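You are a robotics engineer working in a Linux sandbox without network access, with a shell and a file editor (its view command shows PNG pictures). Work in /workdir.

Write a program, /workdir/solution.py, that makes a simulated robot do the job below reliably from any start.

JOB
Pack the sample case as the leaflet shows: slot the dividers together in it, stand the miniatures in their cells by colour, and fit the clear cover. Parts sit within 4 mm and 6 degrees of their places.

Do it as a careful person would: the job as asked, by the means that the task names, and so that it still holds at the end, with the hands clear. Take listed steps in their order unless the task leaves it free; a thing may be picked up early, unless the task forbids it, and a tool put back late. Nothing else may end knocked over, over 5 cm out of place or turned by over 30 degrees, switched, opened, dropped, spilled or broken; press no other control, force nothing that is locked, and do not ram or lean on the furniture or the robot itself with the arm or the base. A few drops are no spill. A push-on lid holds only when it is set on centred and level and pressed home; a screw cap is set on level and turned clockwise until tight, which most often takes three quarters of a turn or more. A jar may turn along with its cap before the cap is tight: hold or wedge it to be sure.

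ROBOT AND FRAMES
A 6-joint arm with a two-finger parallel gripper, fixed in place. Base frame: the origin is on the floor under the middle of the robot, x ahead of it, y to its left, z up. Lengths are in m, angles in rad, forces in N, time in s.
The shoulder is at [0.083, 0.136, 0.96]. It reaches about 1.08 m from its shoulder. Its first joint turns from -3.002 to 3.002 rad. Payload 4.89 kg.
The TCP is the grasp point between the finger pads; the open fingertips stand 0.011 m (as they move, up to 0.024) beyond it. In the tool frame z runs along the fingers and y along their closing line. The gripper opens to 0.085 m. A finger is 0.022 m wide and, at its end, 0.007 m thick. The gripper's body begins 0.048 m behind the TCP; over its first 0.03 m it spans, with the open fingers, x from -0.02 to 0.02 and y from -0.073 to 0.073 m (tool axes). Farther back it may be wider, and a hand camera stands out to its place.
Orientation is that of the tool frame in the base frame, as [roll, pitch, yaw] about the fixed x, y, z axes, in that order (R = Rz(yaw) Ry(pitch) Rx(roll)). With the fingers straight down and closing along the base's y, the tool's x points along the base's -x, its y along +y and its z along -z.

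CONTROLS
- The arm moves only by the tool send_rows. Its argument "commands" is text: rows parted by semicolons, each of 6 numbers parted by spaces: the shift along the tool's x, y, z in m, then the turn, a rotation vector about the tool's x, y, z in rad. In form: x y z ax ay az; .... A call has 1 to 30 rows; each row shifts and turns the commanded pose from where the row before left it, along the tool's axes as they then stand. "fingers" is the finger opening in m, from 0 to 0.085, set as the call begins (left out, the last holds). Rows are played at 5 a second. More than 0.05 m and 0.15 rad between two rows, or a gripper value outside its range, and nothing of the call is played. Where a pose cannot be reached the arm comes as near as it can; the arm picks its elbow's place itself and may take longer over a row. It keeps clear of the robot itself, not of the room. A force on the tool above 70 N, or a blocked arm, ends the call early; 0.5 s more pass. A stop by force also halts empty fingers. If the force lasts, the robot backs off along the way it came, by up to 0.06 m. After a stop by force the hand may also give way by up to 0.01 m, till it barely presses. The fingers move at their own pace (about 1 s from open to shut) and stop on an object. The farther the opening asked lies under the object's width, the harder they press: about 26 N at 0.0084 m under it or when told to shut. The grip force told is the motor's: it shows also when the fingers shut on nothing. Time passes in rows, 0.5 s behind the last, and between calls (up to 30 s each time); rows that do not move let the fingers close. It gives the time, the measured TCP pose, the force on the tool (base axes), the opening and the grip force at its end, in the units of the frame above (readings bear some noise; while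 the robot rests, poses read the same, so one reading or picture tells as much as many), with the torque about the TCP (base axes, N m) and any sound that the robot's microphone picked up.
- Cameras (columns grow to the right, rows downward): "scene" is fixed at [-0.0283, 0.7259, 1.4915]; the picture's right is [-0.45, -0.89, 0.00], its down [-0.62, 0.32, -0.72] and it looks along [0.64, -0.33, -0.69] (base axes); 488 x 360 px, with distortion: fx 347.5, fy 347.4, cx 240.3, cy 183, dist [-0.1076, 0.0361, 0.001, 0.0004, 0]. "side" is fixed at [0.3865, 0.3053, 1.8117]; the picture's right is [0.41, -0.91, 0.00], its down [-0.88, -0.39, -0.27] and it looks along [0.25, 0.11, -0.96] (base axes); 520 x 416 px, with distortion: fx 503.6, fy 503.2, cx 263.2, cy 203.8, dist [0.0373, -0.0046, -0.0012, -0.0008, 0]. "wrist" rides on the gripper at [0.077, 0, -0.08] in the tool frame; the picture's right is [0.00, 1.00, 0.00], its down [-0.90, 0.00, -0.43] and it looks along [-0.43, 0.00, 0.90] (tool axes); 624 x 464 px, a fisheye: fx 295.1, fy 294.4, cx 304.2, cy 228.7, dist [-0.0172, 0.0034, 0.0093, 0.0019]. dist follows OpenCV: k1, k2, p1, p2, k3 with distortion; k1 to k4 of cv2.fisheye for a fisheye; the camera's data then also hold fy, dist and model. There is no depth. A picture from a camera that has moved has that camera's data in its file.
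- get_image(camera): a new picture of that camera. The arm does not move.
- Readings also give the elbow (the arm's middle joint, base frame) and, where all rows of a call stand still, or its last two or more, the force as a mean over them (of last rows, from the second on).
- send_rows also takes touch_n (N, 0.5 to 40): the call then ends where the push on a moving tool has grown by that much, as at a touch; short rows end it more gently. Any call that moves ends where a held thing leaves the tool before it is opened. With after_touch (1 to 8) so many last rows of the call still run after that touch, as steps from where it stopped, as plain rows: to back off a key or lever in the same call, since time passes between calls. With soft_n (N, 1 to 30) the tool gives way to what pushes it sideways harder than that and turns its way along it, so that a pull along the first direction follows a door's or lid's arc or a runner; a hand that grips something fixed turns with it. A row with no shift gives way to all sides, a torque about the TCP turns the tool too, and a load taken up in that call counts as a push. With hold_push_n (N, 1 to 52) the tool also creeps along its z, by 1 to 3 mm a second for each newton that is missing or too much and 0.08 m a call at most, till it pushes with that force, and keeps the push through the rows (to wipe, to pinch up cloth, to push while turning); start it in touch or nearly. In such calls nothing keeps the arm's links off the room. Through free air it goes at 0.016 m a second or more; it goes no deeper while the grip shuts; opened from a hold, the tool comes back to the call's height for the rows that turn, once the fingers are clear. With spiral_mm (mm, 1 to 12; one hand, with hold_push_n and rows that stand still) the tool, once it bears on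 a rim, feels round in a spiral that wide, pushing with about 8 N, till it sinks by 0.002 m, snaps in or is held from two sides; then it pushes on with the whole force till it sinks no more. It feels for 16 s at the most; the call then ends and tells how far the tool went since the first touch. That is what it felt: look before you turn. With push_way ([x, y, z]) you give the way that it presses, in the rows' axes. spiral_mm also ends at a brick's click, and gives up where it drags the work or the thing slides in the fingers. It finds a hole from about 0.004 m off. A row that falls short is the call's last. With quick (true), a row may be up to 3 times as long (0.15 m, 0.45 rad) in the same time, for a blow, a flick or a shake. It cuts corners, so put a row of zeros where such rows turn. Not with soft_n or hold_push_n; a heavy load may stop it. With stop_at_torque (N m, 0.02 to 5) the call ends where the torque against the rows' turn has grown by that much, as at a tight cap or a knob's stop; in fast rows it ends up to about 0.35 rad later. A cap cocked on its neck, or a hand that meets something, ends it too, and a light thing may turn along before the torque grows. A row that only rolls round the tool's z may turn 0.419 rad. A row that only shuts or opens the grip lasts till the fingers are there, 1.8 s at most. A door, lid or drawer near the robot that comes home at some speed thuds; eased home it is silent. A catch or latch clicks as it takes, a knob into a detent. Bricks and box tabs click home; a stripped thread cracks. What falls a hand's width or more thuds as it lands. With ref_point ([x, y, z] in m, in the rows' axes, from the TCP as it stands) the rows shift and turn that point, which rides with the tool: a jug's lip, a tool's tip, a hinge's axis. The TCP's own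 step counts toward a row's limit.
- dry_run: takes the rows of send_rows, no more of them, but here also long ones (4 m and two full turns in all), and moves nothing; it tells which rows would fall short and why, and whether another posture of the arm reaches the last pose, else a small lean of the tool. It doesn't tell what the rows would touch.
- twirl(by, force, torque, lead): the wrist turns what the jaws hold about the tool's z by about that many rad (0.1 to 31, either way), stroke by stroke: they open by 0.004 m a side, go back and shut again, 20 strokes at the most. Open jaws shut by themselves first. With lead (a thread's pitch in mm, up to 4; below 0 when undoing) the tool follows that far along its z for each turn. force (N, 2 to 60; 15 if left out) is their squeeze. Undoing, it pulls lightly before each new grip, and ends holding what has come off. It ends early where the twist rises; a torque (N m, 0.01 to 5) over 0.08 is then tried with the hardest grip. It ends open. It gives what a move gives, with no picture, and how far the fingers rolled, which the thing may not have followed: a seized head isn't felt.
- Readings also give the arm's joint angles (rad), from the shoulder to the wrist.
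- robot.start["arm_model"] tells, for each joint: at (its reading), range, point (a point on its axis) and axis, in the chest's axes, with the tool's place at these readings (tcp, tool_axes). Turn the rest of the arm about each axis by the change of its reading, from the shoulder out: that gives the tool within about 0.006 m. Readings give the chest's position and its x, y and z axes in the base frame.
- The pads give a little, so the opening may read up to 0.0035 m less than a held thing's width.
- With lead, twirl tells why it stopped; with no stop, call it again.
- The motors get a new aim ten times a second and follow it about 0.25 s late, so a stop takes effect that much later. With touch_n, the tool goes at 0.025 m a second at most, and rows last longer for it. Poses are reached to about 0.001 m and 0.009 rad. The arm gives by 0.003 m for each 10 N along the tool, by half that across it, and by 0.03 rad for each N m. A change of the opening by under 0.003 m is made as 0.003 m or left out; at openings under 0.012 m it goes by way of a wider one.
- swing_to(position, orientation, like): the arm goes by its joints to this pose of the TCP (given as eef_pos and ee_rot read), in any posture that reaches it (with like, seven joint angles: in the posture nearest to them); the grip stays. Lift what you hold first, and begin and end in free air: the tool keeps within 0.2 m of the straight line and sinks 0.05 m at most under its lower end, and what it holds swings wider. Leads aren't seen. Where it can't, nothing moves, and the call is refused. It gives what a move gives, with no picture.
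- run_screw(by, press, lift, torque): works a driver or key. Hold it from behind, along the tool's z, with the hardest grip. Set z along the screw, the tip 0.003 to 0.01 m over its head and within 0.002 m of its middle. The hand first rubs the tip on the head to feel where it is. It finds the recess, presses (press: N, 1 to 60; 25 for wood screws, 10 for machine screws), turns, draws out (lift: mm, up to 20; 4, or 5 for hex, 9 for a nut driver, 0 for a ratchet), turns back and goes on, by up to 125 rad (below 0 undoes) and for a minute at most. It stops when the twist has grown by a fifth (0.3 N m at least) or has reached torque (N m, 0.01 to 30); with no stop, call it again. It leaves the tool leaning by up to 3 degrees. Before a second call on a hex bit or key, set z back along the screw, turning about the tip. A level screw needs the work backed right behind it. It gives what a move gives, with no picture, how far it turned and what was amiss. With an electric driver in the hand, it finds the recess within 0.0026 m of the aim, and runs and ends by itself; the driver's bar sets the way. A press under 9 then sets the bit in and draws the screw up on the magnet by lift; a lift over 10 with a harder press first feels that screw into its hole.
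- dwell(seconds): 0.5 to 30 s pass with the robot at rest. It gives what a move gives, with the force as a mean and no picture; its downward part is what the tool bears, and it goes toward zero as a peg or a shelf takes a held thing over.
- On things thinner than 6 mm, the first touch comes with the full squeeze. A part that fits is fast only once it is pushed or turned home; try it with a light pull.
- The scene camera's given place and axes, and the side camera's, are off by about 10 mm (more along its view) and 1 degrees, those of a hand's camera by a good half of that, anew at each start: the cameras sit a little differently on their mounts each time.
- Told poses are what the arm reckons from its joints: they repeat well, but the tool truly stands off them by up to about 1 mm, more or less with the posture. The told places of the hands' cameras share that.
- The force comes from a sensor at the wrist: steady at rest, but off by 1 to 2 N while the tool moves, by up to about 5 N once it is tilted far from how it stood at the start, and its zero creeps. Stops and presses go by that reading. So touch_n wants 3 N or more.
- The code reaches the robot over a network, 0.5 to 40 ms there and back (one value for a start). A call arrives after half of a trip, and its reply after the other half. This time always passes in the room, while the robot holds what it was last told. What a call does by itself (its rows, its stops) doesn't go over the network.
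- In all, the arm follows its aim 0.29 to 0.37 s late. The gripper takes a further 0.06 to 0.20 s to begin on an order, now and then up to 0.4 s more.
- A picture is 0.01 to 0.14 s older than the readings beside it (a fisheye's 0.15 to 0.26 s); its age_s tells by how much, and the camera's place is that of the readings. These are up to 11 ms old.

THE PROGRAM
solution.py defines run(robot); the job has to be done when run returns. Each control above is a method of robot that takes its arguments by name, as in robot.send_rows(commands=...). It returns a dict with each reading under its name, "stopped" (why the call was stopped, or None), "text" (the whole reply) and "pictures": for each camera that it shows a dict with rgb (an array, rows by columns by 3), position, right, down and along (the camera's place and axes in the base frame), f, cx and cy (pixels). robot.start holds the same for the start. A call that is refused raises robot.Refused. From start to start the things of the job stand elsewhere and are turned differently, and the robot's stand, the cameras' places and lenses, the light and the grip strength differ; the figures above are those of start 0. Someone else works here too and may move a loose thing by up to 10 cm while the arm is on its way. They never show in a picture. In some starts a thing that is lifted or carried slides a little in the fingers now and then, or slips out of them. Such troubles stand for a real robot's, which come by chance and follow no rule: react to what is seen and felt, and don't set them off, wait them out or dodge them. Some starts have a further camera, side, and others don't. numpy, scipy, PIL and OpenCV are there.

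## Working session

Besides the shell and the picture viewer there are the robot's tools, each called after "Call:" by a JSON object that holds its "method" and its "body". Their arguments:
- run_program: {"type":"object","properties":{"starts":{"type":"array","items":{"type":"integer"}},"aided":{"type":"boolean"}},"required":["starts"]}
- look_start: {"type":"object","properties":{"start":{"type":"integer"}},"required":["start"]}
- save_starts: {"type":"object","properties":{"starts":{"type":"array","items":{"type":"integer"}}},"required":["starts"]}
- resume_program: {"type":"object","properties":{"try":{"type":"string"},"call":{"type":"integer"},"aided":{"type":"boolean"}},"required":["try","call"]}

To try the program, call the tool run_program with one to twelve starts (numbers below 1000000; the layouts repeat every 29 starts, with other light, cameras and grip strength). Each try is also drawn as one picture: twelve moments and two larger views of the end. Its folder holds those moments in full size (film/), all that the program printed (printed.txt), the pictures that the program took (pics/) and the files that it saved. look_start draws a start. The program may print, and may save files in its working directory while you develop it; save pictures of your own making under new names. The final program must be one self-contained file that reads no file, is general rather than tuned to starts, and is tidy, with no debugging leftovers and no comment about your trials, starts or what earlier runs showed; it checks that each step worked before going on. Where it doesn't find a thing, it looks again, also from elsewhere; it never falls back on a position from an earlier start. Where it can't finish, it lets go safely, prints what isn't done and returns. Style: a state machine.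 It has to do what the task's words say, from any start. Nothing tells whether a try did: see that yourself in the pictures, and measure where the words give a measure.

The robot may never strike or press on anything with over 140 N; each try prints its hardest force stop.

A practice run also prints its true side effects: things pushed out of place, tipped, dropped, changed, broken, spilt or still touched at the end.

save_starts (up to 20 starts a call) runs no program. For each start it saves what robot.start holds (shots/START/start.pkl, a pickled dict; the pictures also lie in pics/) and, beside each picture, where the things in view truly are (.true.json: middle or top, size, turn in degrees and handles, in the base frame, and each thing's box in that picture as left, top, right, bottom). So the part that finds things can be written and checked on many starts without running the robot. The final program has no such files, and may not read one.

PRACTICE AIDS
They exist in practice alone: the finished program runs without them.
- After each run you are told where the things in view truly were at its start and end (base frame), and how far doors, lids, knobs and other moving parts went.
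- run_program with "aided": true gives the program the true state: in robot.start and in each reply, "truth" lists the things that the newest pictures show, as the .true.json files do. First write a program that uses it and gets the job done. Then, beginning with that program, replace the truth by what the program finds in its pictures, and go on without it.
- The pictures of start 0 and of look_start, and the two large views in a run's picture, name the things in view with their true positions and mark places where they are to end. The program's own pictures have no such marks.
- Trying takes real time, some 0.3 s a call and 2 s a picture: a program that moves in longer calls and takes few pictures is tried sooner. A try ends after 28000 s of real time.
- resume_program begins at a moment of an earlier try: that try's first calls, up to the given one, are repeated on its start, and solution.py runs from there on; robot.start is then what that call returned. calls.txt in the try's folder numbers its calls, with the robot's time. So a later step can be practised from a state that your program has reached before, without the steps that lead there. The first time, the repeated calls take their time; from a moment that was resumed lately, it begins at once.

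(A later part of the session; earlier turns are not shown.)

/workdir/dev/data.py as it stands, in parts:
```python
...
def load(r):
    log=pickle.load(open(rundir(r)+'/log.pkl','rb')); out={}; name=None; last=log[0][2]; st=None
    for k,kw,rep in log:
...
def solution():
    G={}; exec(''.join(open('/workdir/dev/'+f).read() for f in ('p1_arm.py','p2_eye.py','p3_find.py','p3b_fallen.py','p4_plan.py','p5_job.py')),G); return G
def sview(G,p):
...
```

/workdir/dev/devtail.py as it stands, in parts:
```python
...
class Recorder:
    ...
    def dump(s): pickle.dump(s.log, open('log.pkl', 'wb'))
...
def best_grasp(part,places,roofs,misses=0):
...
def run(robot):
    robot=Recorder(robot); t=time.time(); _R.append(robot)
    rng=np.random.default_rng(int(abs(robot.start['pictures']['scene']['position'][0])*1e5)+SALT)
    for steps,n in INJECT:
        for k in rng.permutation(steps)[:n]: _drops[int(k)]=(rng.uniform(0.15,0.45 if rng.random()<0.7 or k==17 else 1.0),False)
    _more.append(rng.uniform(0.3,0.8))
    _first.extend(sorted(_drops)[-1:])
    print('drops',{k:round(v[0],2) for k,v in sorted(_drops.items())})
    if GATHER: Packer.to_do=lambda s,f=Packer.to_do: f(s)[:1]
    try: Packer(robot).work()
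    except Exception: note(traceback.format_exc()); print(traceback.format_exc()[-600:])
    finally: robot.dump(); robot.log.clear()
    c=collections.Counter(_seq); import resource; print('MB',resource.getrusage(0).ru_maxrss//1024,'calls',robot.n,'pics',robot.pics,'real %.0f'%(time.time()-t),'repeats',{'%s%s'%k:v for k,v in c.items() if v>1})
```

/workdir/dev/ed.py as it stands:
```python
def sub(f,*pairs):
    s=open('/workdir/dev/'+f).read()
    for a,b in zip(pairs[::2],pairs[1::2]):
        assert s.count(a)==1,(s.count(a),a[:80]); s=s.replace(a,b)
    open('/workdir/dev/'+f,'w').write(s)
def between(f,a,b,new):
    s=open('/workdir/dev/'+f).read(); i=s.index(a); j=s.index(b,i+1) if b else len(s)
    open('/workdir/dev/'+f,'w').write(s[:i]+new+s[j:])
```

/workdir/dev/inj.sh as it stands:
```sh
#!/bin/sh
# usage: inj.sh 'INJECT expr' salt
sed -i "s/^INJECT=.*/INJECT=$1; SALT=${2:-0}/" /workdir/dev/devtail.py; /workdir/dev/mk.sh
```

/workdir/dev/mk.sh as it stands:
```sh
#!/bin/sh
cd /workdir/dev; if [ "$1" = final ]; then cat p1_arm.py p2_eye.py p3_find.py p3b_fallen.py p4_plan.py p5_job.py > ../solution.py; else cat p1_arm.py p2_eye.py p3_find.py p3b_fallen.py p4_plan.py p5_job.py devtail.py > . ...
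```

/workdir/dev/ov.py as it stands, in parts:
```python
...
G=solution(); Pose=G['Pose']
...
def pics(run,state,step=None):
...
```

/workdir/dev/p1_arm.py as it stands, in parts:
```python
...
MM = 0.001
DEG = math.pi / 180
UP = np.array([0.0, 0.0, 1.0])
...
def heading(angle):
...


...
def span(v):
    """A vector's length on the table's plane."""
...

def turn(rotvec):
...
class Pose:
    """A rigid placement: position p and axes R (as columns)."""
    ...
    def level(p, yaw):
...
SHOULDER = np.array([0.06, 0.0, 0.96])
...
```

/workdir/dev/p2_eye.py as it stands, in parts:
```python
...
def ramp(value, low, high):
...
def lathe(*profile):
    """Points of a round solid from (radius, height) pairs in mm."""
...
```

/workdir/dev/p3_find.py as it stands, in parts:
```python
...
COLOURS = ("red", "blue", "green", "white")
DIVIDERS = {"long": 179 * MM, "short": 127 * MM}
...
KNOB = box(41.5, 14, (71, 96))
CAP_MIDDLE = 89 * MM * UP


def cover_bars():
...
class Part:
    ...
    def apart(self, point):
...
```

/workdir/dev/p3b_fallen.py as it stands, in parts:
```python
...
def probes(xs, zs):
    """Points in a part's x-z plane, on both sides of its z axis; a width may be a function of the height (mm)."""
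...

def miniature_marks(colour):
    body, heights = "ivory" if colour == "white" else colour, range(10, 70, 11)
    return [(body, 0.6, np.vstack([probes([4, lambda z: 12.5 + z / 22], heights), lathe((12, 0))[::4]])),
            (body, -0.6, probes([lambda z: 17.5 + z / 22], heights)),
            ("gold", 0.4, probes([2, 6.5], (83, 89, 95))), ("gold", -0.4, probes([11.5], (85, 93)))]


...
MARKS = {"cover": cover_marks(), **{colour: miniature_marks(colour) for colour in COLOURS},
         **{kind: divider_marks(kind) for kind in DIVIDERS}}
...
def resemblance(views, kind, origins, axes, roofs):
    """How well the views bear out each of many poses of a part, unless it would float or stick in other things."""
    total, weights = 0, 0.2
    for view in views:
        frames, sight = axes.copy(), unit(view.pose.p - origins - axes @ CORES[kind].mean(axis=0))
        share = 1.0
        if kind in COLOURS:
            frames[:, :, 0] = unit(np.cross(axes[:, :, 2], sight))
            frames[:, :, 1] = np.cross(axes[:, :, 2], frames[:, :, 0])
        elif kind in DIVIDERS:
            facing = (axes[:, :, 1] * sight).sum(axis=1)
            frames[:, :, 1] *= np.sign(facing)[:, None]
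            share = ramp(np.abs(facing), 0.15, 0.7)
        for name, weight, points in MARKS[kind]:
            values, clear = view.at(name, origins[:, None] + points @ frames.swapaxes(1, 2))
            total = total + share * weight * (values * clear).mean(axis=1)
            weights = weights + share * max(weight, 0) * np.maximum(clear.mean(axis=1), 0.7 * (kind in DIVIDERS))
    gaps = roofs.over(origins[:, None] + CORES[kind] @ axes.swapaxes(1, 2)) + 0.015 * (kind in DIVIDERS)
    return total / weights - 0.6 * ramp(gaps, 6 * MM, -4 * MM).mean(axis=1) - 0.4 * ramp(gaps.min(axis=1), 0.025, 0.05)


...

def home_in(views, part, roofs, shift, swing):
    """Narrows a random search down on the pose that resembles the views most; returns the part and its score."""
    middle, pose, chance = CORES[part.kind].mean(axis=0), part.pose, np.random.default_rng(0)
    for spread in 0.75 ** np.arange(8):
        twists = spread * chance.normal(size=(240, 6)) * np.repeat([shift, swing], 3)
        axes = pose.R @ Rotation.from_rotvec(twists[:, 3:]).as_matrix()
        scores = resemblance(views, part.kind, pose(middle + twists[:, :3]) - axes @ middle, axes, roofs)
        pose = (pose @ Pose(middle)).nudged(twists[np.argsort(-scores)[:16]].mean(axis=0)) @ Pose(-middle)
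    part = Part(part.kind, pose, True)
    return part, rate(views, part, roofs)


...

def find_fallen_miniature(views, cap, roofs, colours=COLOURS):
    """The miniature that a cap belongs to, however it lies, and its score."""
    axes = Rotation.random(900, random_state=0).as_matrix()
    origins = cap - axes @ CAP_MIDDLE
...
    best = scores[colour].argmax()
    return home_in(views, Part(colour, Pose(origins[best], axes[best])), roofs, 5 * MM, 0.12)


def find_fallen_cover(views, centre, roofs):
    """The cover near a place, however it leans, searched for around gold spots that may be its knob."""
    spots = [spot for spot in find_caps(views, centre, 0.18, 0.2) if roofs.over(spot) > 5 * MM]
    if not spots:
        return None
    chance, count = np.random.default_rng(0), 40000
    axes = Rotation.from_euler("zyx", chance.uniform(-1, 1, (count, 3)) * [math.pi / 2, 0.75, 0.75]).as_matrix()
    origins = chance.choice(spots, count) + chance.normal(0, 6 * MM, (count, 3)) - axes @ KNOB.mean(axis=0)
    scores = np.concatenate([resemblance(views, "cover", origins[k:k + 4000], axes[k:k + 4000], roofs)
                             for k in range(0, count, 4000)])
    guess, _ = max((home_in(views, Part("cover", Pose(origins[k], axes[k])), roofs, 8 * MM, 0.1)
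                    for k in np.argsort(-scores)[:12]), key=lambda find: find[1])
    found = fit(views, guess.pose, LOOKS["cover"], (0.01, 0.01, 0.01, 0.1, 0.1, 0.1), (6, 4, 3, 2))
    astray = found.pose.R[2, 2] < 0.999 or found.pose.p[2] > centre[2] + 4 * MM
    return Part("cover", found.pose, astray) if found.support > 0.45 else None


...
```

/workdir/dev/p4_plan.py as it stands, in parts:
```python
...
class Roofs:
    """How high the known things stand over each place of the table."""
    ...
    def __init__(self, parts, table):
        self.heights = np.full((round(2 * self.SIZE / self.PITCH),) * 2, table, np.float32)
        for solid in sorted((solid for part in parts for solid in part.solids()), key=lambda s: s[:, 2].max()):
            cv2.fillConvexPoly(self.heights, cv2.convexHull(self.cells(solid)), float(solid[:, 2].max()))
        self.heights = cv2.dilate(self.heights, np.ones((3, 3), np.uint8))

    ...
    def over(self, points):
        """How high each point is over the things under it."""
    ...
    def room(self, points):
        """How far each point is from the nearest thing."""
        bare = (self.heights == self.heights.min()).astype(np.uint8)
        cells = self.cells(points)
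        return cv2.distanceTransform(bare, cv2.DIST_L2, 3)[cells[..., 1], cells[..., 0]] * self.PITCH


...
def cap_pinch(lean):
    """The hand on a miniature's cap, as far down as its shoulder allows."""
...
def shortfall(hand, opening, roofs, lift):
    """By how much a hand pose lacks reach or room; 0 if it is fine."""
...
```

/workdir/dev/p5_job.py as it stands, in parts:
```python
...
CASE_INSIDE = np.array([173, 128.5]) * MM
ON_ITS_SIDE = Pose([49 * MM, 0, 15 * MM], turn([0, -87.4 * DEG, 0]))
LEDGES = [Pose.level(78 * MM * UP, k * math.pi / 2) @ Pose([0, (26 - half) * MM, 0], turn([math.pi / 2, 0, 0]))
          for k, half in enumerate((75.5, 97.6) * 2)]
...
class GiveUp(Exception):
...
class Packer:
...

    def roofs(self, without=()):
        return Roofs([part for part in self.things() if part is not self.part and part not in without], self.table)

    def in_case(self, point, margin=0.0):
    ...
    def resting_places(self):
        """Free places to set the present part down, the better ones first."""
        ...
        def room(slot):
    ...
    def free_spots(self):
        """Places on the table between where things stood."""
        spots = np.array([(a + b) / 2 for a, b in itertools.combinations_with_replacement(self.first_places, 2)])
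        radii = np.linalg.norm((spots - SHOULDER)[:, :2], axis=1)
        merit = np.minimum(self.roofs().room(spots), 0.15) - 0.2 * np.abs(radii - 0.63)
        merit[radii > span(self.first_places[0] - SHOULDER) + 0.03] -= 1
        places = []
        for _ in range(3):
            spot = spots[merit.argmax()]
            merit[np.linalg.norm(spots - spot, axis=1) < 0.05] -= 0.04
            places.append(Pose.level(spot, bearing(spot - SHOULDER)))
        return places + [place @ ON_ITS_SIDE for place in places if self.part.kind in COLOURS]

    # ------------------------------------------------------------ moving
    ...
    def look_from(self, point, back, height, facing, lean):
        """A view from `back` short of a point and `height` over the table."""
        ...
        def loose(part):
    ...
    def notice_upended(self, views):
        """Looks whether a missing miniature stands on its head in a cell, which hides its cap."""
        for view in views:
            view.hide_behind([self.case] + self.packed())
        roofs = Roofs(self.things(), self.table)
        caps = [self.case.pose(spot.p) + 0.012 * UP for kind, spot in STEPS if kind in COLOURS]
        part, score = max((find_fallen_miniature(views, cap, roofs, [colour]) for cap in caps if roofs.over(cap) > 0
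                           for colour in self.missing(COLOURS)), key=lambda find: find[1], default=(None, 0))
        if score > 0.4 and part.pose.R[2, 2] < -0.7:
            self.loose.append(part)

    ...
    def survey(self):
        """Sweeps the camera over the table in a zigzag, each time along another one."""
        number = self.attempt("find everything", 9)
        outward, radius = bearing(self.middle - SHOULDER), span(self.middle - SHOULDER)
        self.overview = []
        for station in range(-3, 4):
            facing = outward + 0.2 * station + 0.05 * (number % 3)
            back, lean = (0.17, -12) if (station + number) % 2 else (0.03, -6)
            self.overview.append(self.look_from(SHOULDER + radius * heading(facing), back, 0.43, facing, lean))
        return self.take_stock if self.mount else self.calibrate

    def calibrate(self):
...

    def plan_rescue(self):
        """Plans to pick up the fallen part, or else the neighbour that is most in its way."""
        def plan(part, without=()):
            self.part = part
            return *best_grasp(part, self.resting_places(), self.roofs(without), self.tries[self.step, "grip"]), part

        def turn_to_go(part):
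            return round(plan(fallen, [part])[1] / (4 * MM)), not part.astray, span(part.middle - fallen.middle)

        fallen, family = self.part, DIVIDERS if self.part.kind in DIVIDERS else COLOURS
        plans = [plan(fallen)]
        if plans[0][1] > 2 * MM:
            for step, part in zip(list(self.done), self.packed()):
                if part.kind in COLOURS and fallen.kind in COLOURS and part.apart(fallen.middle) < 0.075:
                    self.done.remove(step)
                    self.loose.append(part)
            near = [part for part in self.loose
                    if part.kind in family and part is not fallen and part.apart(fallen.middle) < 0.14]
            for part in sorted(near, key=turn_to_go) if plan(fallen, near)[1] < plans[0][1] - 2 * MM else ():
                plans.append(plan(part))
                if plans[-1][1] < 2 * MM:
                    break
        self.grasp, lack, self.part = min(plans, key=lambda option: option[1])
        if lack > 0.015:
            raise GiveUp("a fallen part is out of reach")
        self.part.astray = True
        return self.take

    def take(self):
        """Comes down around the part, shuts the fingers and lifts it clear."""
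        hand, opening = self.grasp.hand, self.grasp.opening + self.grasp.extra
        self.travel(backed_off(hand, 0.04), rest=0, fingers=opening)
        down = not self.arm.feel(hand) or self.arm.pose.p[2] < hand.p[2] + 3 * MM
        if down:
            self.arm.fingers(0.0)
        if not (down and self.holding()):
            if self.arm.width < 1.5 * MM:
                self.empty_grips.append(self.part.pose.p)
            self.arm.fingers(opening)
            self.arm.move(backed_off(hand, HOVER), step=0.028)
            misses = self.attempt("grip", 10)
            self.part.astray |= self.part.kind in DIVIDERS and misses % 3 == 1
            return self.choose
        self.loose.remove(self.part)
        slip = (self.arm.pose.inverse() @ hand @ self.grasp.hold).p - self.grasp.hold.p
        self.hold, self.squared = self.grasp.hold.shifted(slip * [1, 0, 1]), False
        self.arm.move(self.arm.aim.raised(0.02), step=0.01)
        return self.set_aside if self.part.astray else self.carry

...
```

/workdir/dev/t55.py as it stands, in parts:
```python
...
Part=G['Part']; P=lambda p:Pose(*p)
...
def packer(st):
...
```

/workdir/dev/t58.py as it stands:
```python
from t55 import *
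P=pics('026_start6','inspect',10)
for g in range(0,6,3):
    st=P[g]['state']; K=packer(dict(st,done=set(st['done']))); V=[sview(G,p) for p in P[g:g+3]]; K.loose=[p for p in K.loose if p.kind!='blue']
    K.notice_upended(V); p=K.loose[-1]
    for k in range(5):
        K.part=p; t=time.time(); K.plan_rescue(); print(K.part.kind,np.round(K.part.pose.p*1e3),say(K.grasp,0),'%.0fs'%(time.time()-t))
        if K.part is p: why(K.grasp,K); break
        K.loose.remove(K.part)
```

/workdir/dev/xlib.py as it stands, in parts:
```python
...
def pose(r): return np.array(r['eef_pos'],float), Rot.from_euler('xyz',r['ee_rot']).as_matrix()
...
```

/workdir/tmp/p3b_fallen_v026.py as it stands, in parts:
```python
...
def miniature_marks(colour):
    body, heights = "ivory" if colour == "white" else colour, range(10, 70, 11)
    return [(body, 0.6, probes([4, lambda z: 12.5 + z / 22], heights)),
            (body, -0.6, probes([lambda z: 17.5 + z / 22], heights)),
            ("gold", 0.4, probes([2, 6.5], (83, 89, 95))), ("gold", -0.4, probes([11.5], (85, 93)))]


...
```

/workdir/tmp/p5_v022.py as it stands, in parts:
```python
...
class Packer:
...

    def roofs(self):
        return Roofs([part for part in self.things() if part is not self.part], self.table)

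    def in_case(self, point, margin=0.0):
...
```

View /workdir/tmp/a.png

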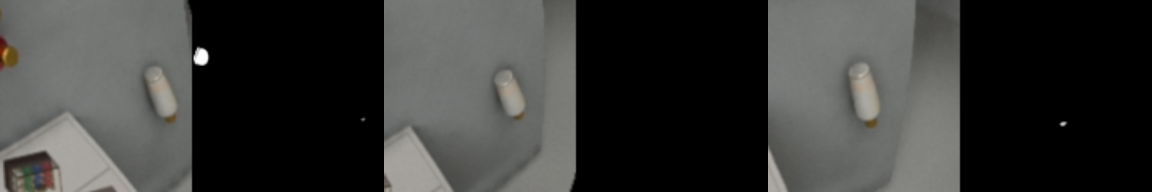

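```bash
cd /workdir/dev; cat > e.py <<'E'
from ed import *
between('p5_job.py','    def plan_rescue(self):','    def take(self):','''    def plan_rescue(self):
        """Plans to pick up the fallen part, or else the neighbour that is most in its way."""
        def plan(part, without=()):
            self.part = part
            roofs = Roofs([other for other in things if other not in (part, *without)], self.table)
            return *best_grasp(part, self.resting_places(), roofs, self.tries[self.step, "grip"]), part

        def turn_to_go(part):
            return round(plan(fallen, [part])[1] / (4 * MM)), not part.astray, span(part.middle - fallen.middle)

        fallen, packed = self.part, dict(zip(self.packed(), self.done))
        things = [self.case, self.rack, *packed, *self.loose]
        near = [part for part in self.loose if part is not fallen and part.apart(fallen.middle) < 0.14
                and part.kind in (DIVIDERS if fallen.kind in DIVIDERS else COLOURS)]
        near += [part for part in packed if {part.kind, fallen.kind} <= set(COLOURS) and part.apart(fallen.middle) < 0.07]
        plans = [plan(fallen)]
        if plans[0][1] > 2 * MM and plan(fallen, near)[1] < plans[0][1] - 2 * MM:
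            for part in sorted(near, key=turn_to_go):
                plans.append(plan(part))
                if plans[-1][1] < 2 * MM:
                    break
        self.grasp, lack, self.part = min(plans, key=lambda option: option[1])
        if lack > 0.015:
            raise GiveUp("a fallen part is out of reach")
        if self.part in packed:
            self.done.remove(packed[self.part])
            self.loose.append(self.part)
        self.part.astray = True
        return self.take

''')
sub('p5_job.py','''    def roofs(self, without=()):
        return Roofs([part for part in self.things() if part is not self.part and part not in without], self.table)
''','''    def roofs(self):
        return Roofs([part for part in self.things() if part is not self.part], self.table)
''','if score > 0.4 and part.pose.R','if score > 0.36 and part.pose.R',
'''        """Places on the table between where things stood."""
''','''        """Places on the table between where things stood; a miniature may also lie where its cap is easy to take."""
''',
'''        radii = np.linalg.norm((spots - SHOULDER)[:, :2], axis=1)
        merit = np.minimum(self.roofs().room(spots), 0.15)''','''        roofs, radii = self.roofs(), np.linalg.norm((spots - SHOULDER)[:, :2], axis=1)
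        merit = np.minimum(roofs.room(spots), 0.15)''',
'''        return places + [place @ ON_ITS_SIDE for place in places if self.part.kind in COLOURS]
''','''        lying = [place @ Pose.level((0, 0, 0), yaw * DEG) @ ON_ITS_SIDE for yaw in (0, 45, -45, 90, -90)
                 for place in places if self.part.kind in COLOURS]
        return places + sorted(lying, key=lambda pose: shortfall(pose @ cap_pinch(-50), 0.06, roofs, 0.04))[:4]
''',
'''        """Sweeps the camera over the table in a zigzag, each time along another one."""
''','''        """Sweeps the camera over the table, each time in another zigzag; when repeated, also back along the far side."""
''',
'''        return self.take_stock if self.mount else self.calibrate
''','''        for station in range(3, -4, -1) if number % 2 else ():
            facing = outward + 0.2 * station + 0.05 * (number % 3) + 0.1
            self.overview.append(self.look_from(SHOULDER + (radius + 0.1) * heading(facing), 0.08, 0.43,
                                                facing + math.pi / 2, -12))
        return self.take_stock if self.mount else self.calibrate
''')
E
python3 e.py
cat >> t60.py <<'E'
for p in pl[3:]: print(np.round(p.p*1e3),np.round(p.R[:,2],2),G['shortfall'](p@G['cap_pinch'](-50),.06,roofs,.04),np.round(G['posture'](p@G['cap_pinch'](-50)),2))
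E
python3 t60.py 027_start12 6 1 | tail -4
cat > t62.py <<'E'
# pose accuracy of lying bottles in close views: old marks against new
from t55 import *
import os
S=[]
for d in sorted(glob.glob('/workdir/runs/02[67]_start*')):
    P=pics(d,'size_up_miniature')
    for g in range(0,len(P),3):
        st=P[g]['state']
        if st['step']==17 or (d.endswith('027_start12') and g>9): continue
        T=[o for p in P[g:g+3] for o in p['truth'] if 'miniature' in o['name'] and o.get('tilt',0)>20]
        if not T: continue
        K=packer(st); o=min(T,key=lambda o:np.linalg.norm(K.part.middle-o['centre']))
        if np.linalg.norm(K.part.middle-o['centre'])<0.03: S.append((d[-11:],[{k:v for k,v in p.items() if k!='truth'} for p in P[g:g+3]],o))
pickle.dump(S,open('/workdir/tmp/lying.pkl','wb')); print(len(S))
E
python3 t62.py
cat > t63.py <<'E'
from t55 import *
S=pickle.load(open('/workdir/tmp/lying.pkl','rb')); M=dict(G['MARKS']); E=[[],[]]
for d,P,o in S:
    K=packer(P[0]['state']); V=[sview(G,p) for p in P]; roofs=K.roofs(); caps=G['find_caps'](V,np.r_[o['centre'][:2],K.table],0.07); out=[]
    caps=[c for c in caps if abs(np.linalg.norm(c-o['centre'])-.04)<.015]
    if not caps: print(d,o['name'],'no cap'); continue
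    for mode in (0,1):
        for c in G['COLOURS']: G['MARKS'][c]=[(M[c][0][0],M[c][0][1],M[c][0][2][:24 if mode==0 else 99])]+M[c][1:]
        p,sc=G['find_fallen_miniature'](V,caps[0],roofs); e=np.r_[(p.middle-o['centre'])*1e3,np.degrees(np.arccos(p.pose.R[2,2]))-o['tilt']]; E[mode].append(e); out.append('%.2f %s'%(sc,np.round(e)))
    print(d,o['name'][:5],o['tilt'],*out,sep=' | ')
print(np.sqrt(np.mean(np.square(E),axis=1)))
E
python3 t63.py
```

```text
[530. 255. 755.] [-0.97  0.22  0.05] 0.0 [0.27 0.59 0.7 ]
[230. 615. 755.] [ 0.94 -0.34  0.05] 0.028243243569418208 [ 0.56  0.72 -2.18]
[493. 314. 755.] [-0.22 -0.97  0.05] 0.034481488634399704 [ 0.26 -0.18 -1.51]
[338. 603. 755.] [ 0.3  -0.95  0.05] 0.04791553253561032 [ 0.39  0.53 -1.28]
48
026_start16 | blue  | 87 | 0.53 [-11.  17.  33.  55.] | 0.53 [-9. 18. 34. 57.]
026_start16 | blue  | 87 | 0.66 [-0. -1.  2.  5.] | 0.63 [-0. -2. -1. -5.]
/026_start2 | red m | 87 | 0.68 [-0. -0.  0. -4.] | 0.60 [-1. -0. -0. -5.]
/026_start2 | green | 87 | 0.88 [ 0.  0. -2. -6.] | 0.78 [-0.  0. -3. -8.]
/026_start2 | white | 87 | 0.78 [ 0.  0.  4. -1.] | 0.73 [ 0.  0.  3. -2.]
026_start21 | blue  | 87 | 0.70 [-0. -0. -1.  0.] | 0.63 [-1. -1. -2.  3.]
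026_start21 | green | 87 | 0.70 [-8.  5. 25. 42.] | 0.65 [-12.   6.  26.  48.]
026_start21 | green | 87 | 0.73 [ 0.  1. -3. -4.] | 0.65 [-1.  1. -3. -5.]
026_start21 | blue  | 87 | 0.64 [-1. -1.  1.  0.] | 0.64 [-1. -1. -1. -5.]
026_start21 | white | 87 | 0.61 [ 3. -1.  7. 14.] | 0.59 [ 5. -0.  7. 17.]
026_start21 | white | 87 | 0.72 [ 1. -0.  4.  3.] | 0.70 [ 0. -1.  1. -3.]
027_start12 | red m | 87 | 0.78 [-1.  0. -1. -2.] | 0.70 [-1.  6. -0.  1.]
027_start12 | red m | 87 | 0.84 [ 1. -1.  0. -3.] | 0.71 [-2. -5.  1. -1.]
027_start12 | red m | 87 | 0.84 [ 0. -1.  1. -2.] | 0.78 [-0. -2. -1. -5.]
027_start12 | red m | 87 | 0.83 [-1. -1. -1. -4.] | 0.79 [-1. -1. -3. -6.]
027_start17 | red m | 87 | 0.87 [-0. -0.  0. -5.] | 0.79 [-1. -0. -2. -8.]
027_start17 | blue  | 87 | 0.80 [-1.  1.  1. -3.] | 0.76 [-2.  6. -0.  9.]
027_start17 | blue  | 87 | 0.74 [-1. -0. -0. -2.] | 0.65 [-3. -4.  0. -0.]
027_start17 | white | 91 | 0.39 [11.  5. 15.  8.] | 0.46 [  9.  -3.  -0. -11.]
027_start17 | white | 97 | 0.41 [-37.  23.  47.  59.] | 0.43 [-37.  24.  46.  57.]
027_start17 | white | 94 | 0.43 [ 6.  1. 25. 21.] | 0.49 [ 10.  -1.   4. -11.]
027_start17 | white | 136 | 0.46 [  0. -50.  78.  14.] | 0.50 [  1. -50.  76.  12.]
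027_start17 white miniature no cap
027_start17 white miniature no cap
027_start17 white miniature no cap
027_start17 white miniature no cap
027_start17 white miniature no cap
027_start17 white miniature no cap
027_start17 | white | 87 | 0.76 [ 1. -1.  4.  3.] | 0.73 [ 1. -1.  3.  2.]
027_start17 | white | 87 | 0.79 [ 1. -1.  3.  4.] | 0.74 [ 0. -1.  2.  2.]
027_start17 | white | 87 | 0.76 [ 0. -1.  4.  3.] | 0.72 [ 0. -1.  2.  1.]
027_start23 | red m | 87 | 0.65 [-3.  1.  7. 15.] | 0.62 [-1.  0. -3. -8.]
027_start23 | blue  | 87 | 0.84 [-0. -1. -1. -7.] | 0.73 [-1. -1. -1. -8.]
027_start27 | red m | 87 | 0.77 [ 0.  1. -1. -3.] | 0.74 [ 1.  5. -1.  6.]
027_start27 | red m | 87 | 0.75 [-0. -0. -2. -0.] | 0.65 [-4. -2. -1.  1.]
027_start27 | blue  | 87 | 0.89 [-0.  0.  1. -3.] | 0.80 [-1. -0.  0. -5.]
027_start27 | blue  | 87 | 0.86 [-0. -0. -1.  2.] | 0.78 [-4. -2. -1.  3.]
027_start27 | blue  | 87 | 0.62 [-0. -0.  0.  2.] | 0.60 [-4. -3. -1.  6.]
/027_start3 | green | 87 | 0.73 [ 0. -0. -1. -2.] | 0.61 [ 2.  3. 17. 27.]
/027_start3 | green | 87 | 0.64 [-2.  1. 12. 19.] | 0.65 [-4. -3. -0.  1.]
/027_start3 | green | 87 | 0.74 [ 0.  2. -4. -9.] | 0.66 [ 0.  2. -4. -8.]
/027_start3 | green | 87 | 0.64 [1. 1. 6. 8.] | 0.65 [-1. -1. -4. -8.]
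/027_start3 | green | 87 | 0.69 [-0.  0. -5. -3.] | 0.63 [-1. -1. -5. -6.]
/027_start3 | green | 87 | 0.63 [ 1.  2.  6. 10.] | 0.64 [-1.  0. -4. -5.]
/027_start3 | green | 87 | 0.63 [ 1.  1.  8. 11.] | 0.65 [-1. -0. -4. -7.]
/027_start7 | red m | 87 | 0.89 [-0. -1.  3. -0.] | 0.81 [-5.  2. -0.  6.]
/027_start7 | red m | 87 | 0.89 [-0. -1. -2. -2.] | 0.84 [-1. -1. -4. -7.]
/027_start7 | blue  | 87 | 0.88 [-1. -1.  0. -5.] | 0.80 [-2. -1. -1. -7.]
[[ 6.48  8.95 16.5  15.72]
 [ 6.82  9.32 15.69 16.29]]
```

```bash
cd /workdir/dev; cat > e.py <<'E'
from ed import *
sub('p3b_fallen.py','''    return [(body, 0.6, np.vstack([probes([4, lambda z: 12.5 + z / 22], heights), lathe((12, 0))[::4]])),
''','''    return [(body, 0.6, probes([4, lambda z: 12.5 + z / 22], heights)),
''','''("gold", -0.4, probes([11.5], (85, 93)))]
''','''("gold", -0.4, probes([11.5], (85, 93))),
            (body, 0.25, lathe((12, 0))[::4])]
''','''        share = 1.0
''','''        shares = np.ones((len(MARKS[kind]), len(axes)))
''','''            frames[:, :, 1] = np.cross(axes[:, :, 2], frames[:, :, 0])
''','''            frames[:, :, 1] = np.cross(axes[:, :, 2], frames[:, :, 0])
            shares[-1] = ramp(-(axes[:, :, 2] * sight).sum(axis=1), 0.55, 0.75)
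''','''            share = ramp(np.abs(facing), 0.15, 0.7)
        for name, weight, points in MARKS[kind]:
''','''            shares *= ramp(np.abs(facing), 0.15, 0.7)
        for share, (name, weight, points) in zip(shares, MARKS[kind]):
''','''def home_in(views, part, roofs, shift, swing):''','''def home_in(views, part, roofs, shift, swing, freedom=1):''',
'''np.repeat([shift, swing], 3)''','''np.repeat([shift, swing], 3) * freedom''',
'''def miniature_marks(colour):
''','''def miniature_marks(colour):
    """Its body, its cap and, last, its base."""
''')
between('p3b_fallen.py','def find_fallen_miniature(','def find_fallen_cover','''def find_fallen_miniature(views, cap, roofs, colours=COLOURS):
    """The miniature that a cap belongs to, and its score; most likely it lies on the table, but it may lean anyhow."""
    def search(origins, axes, freedom):
        scores = {colour: resemblance(views, colour, origins, axes, roofs) for colour in colours}
        colour = max(colours, key=lambda name: scores[name].max())
        best = scores[colour].argmax()
        return home_in(views, Part(colour, Pose(origins[best], axes[best])), roofs, 5 * MM, 0.12, freedom)

    axes = Rotation.random(900, random_state=0).as_matrix()
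    leaning = search(cap - axes @ CAP_MIDDLE, axes, 1)
    axes = np.array([turn(yaw * DEG * UP) @ ON_ITS_SIDE.R for yaw in range(0, 360, 4)])
    origins = (cap - axes @ CAP_MIDDLE) * [1, 1, 0] + (roofs.table + ON_ITS_SIDE.p[2]) * UP
    lying = search(origins, axes, (0, 1, 1, 1, 0, 0))
    return lying if cap[2] < roofs.table + 0.05 and lying[1] > max(leaning[1] - 0.15, 0.25) else leaning


''')
sub('p4_plan.py','''        self.heights = np.full((round(2 * self.SIZE / self.PITCH),) * 2, table, np.float32)
''','''        self.table, self.heights = table, np.full((round(2 * self.SIZE / self.PITCH),) * 2, table, np.float32)
''','bare = (self.heights == self.heights.min())','bare = (self.heights < self.table + MM)')
sub('p5_job.py','''ON_ITS_SIDE = Pose([49 * MM, 0, 15 * MM], turn([0, -87.4 * DEG, 0]))
''','')
sub('p3_find.py','''CAP_MIDDLE = 89 * MM * UP
''','''CAP_MIDDLE = 89 * MM * UP
ON_ITS_SIDE = Pose([49 * MM, 0, 15 * MM], turn([0, -87.4 * DEG, 0]))
''')
E
python3 e.py; cat > t63.py <<'E'
from t55 import *
S=pickle.load(open('/workdir/tmp/lying.pkl','rb')); E=[]; _h=G['home_in']; L=[]
def h(*a):
    r=_h(*a); L.append(r[1]); return r
G['home_in']=h
for d,P,o in S:
    K=packer(P[0]['state']); V=[sview(G,p) for p in P]; roofs=K.roofs(); caps=G['find_caps'](V,np.r_[o['centre'][:2],K.table],0.07); out=[]
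    caps=[c for c in caps if abs(np.linalg.norm(c-o['centre'])-.04)<.015 and roofs.over(c)>.005]
    if not caps: continue
    p,sc=G['find_fallen_miniature'](V,caps[0],roofs); e=np.r_[(p.middle-o['centre'])*1e3,np.degrees(np.arccos(p.pose.R[2,2]))-o['tilt']]; E.append(e)
    print(d[-7:],o['name'][:3],o['tilt'],'z%.0f'%(caps[0][2]*1e3),'%.2f %.2f'%tuple(L[-2:]),np.round(e).astype(int),end=' || ' if len(E)%2 else '\n')
print(np.median(np.abs(E),axis=0))
E
python3 t63.py; python3 t58.py
```

```text
start16 blu 87 z764 0.63 0.61 [0 2 0 0] || start16 blu 87 z757 0.66 0.65 [ 0 -1 -1  0]
_start2 red 87 z764 0.68 0.66 [-1  0  0  0] || _start2 gre 87 z764 0.88 0.85 [0 0 0 0]
_start2 whi 87 z764 0.78 0.75 [ 1  0 -1  0] || start21 blu 87 z757 0.70 0.70 [0 0 0 0]
start21 gre 87 z764 0.70 0.70 [-1  0  0  0] || start21 gre 87 z757 0.73 0.71 [0 1 0 0]
start21 blu 87 z757 0.64 0.64 [-1 -1  0  0] || start21 whi 87 z757 0.61 0.62 [2 0 0 0]
start21 whi 87 z764 0.72 0.71 [0 0 0 0] || start12 red 87 z764 0.78 0.77 [-1  0 -1  0]
start12 red 87 z764 0.84 0.83 [ 0  0 -1  0] || start12 red 87 z764 0.84 0.84 [ 0 -1 -1  0]
start12 red 87 z764 0.83 0.82 [-1  0 -1  0] || start17 red 87 z764 0.87 0.84 [-1 -1 -1  0]
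start17 blu 87 z764 0.80 0.77 [ 0  1 -1  0] || start17 blu 87 z764 0.74 0.73 [-1  0 -1  0]
start17 whi 91 z841 0.60 -0.18 [ 5  4  8 14] || start17 whi 97 z834 0.58 0.04 [ 6  1  9 11]
start17 whi 94 z834 0.72 -0.26 [4 2 5 5] || start17 whi 87 z757 0.76 0.74 [ 1 -1 -1  0]
start17 whi 87 z757 0.79 0.78 [ 0 -1 -1  0] || start17 whi 87 z757 0.76 0.73 [ 0 -1 -1  0]
start23 red 87 z763 0.65 0.65 [ 0 -1 -1  0] || start23 blu 87 z763 0.84 0.82 [ 0 -1 -1  0]
start27 red 87 z764 0.77 0.76 [0 1 0 0] || start27 red 87 z757 0.75 0.74 [ 0  0 -1  0]
start27 blu 87 z764 0.89 0.88 [ 0  0 -1  0] || start27 blu 87 z757 0.86 0.86 [ 0  0 -1  0]
start27 blu 87 z757 0.62 0.63 [ 0  0 -1  0] || _start3 gre 87 z764 0.73 0.73 [1 0 0 0]
_start3 gre 87 z757 0.64 0.71 [0 0 0 0] || _start3 gre 87 z764 0.74 0.70 [0 1 0 0]
_start3 gre 87 z764 0.64 0.67 [-1  0  0  0] || _start3 gre 87 z757 0.69 0.67 [0 1 0 0]
_start3 gre 87 z764 0.63 0.65 [-1  0  0  0] || _start3 gre 87 z764 0.63 0.67 [-1  0  0  0]
_start7 red 87 z764 0.89 0.87 [-1  0 -1  0] || _start7 red 87 z764 0.89 0.88 [ 0 -1 -1  0]
_start7 blu 87 z764 0.88 0.86 [-2 -1 -1  0] || [0.48 0.46 0.55 0.4 ]
blue [658. 447. 749.] lack 0.0 thick 18 tilt 0 slant 0.00 extra 0 at [ 0.  0. 82.] 24s
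blue [667. 480. 836.] lack 0.0 thick 32 tilt 44 slant -0.22 extra 0 at [-2. -0. 29.] 4s
      open 49 worst 14.7 at [ 11. -24.  20.] roof 54 short 0.0      open 36 worst 5.3 at [11. 22. 22.] roof 52 short 0.0 seat [1007. 1007. 1007.    0.    0.    9.    0.]
blue [658. 447. 749.] lack 0.0 thick 18 tilt 0 slant 0.00 extra 0 at [ 0.  0. 82.] 58s
blue [666. 479. 838.] lack 0.0 thick 31 tilt 50 slant -0.15 extra 0 at [-2. -0. 13.] 9s
      open 48 worst 2.3 at [-11.  28.  21.] roof 88 short 0.0      open 35 worst 1.5 at [-11.  26.  22.] roof 88 short 0.0 seat [1007. 1007. 1007.    0.    0.   38.    0.]
```

```bash
cd /workdir/dev; sed -i 's/max(leaning\[1\] - 0.15, 0.25)/max(leaning[1] - 0.08, 0.25)/' p3b_fallen.py; sed -i 's/_more.append(rng.uniform(0.3,0.8))/_more.append(rng.uniform(0.3,0.55))/; s/rng.random()<0.7/rng.random()<0.85/' devtail.py; ./inj.sh '[(range(5,17),5),(range(17,18),1)]' 9
```

```text
1982 ../solution.py
```

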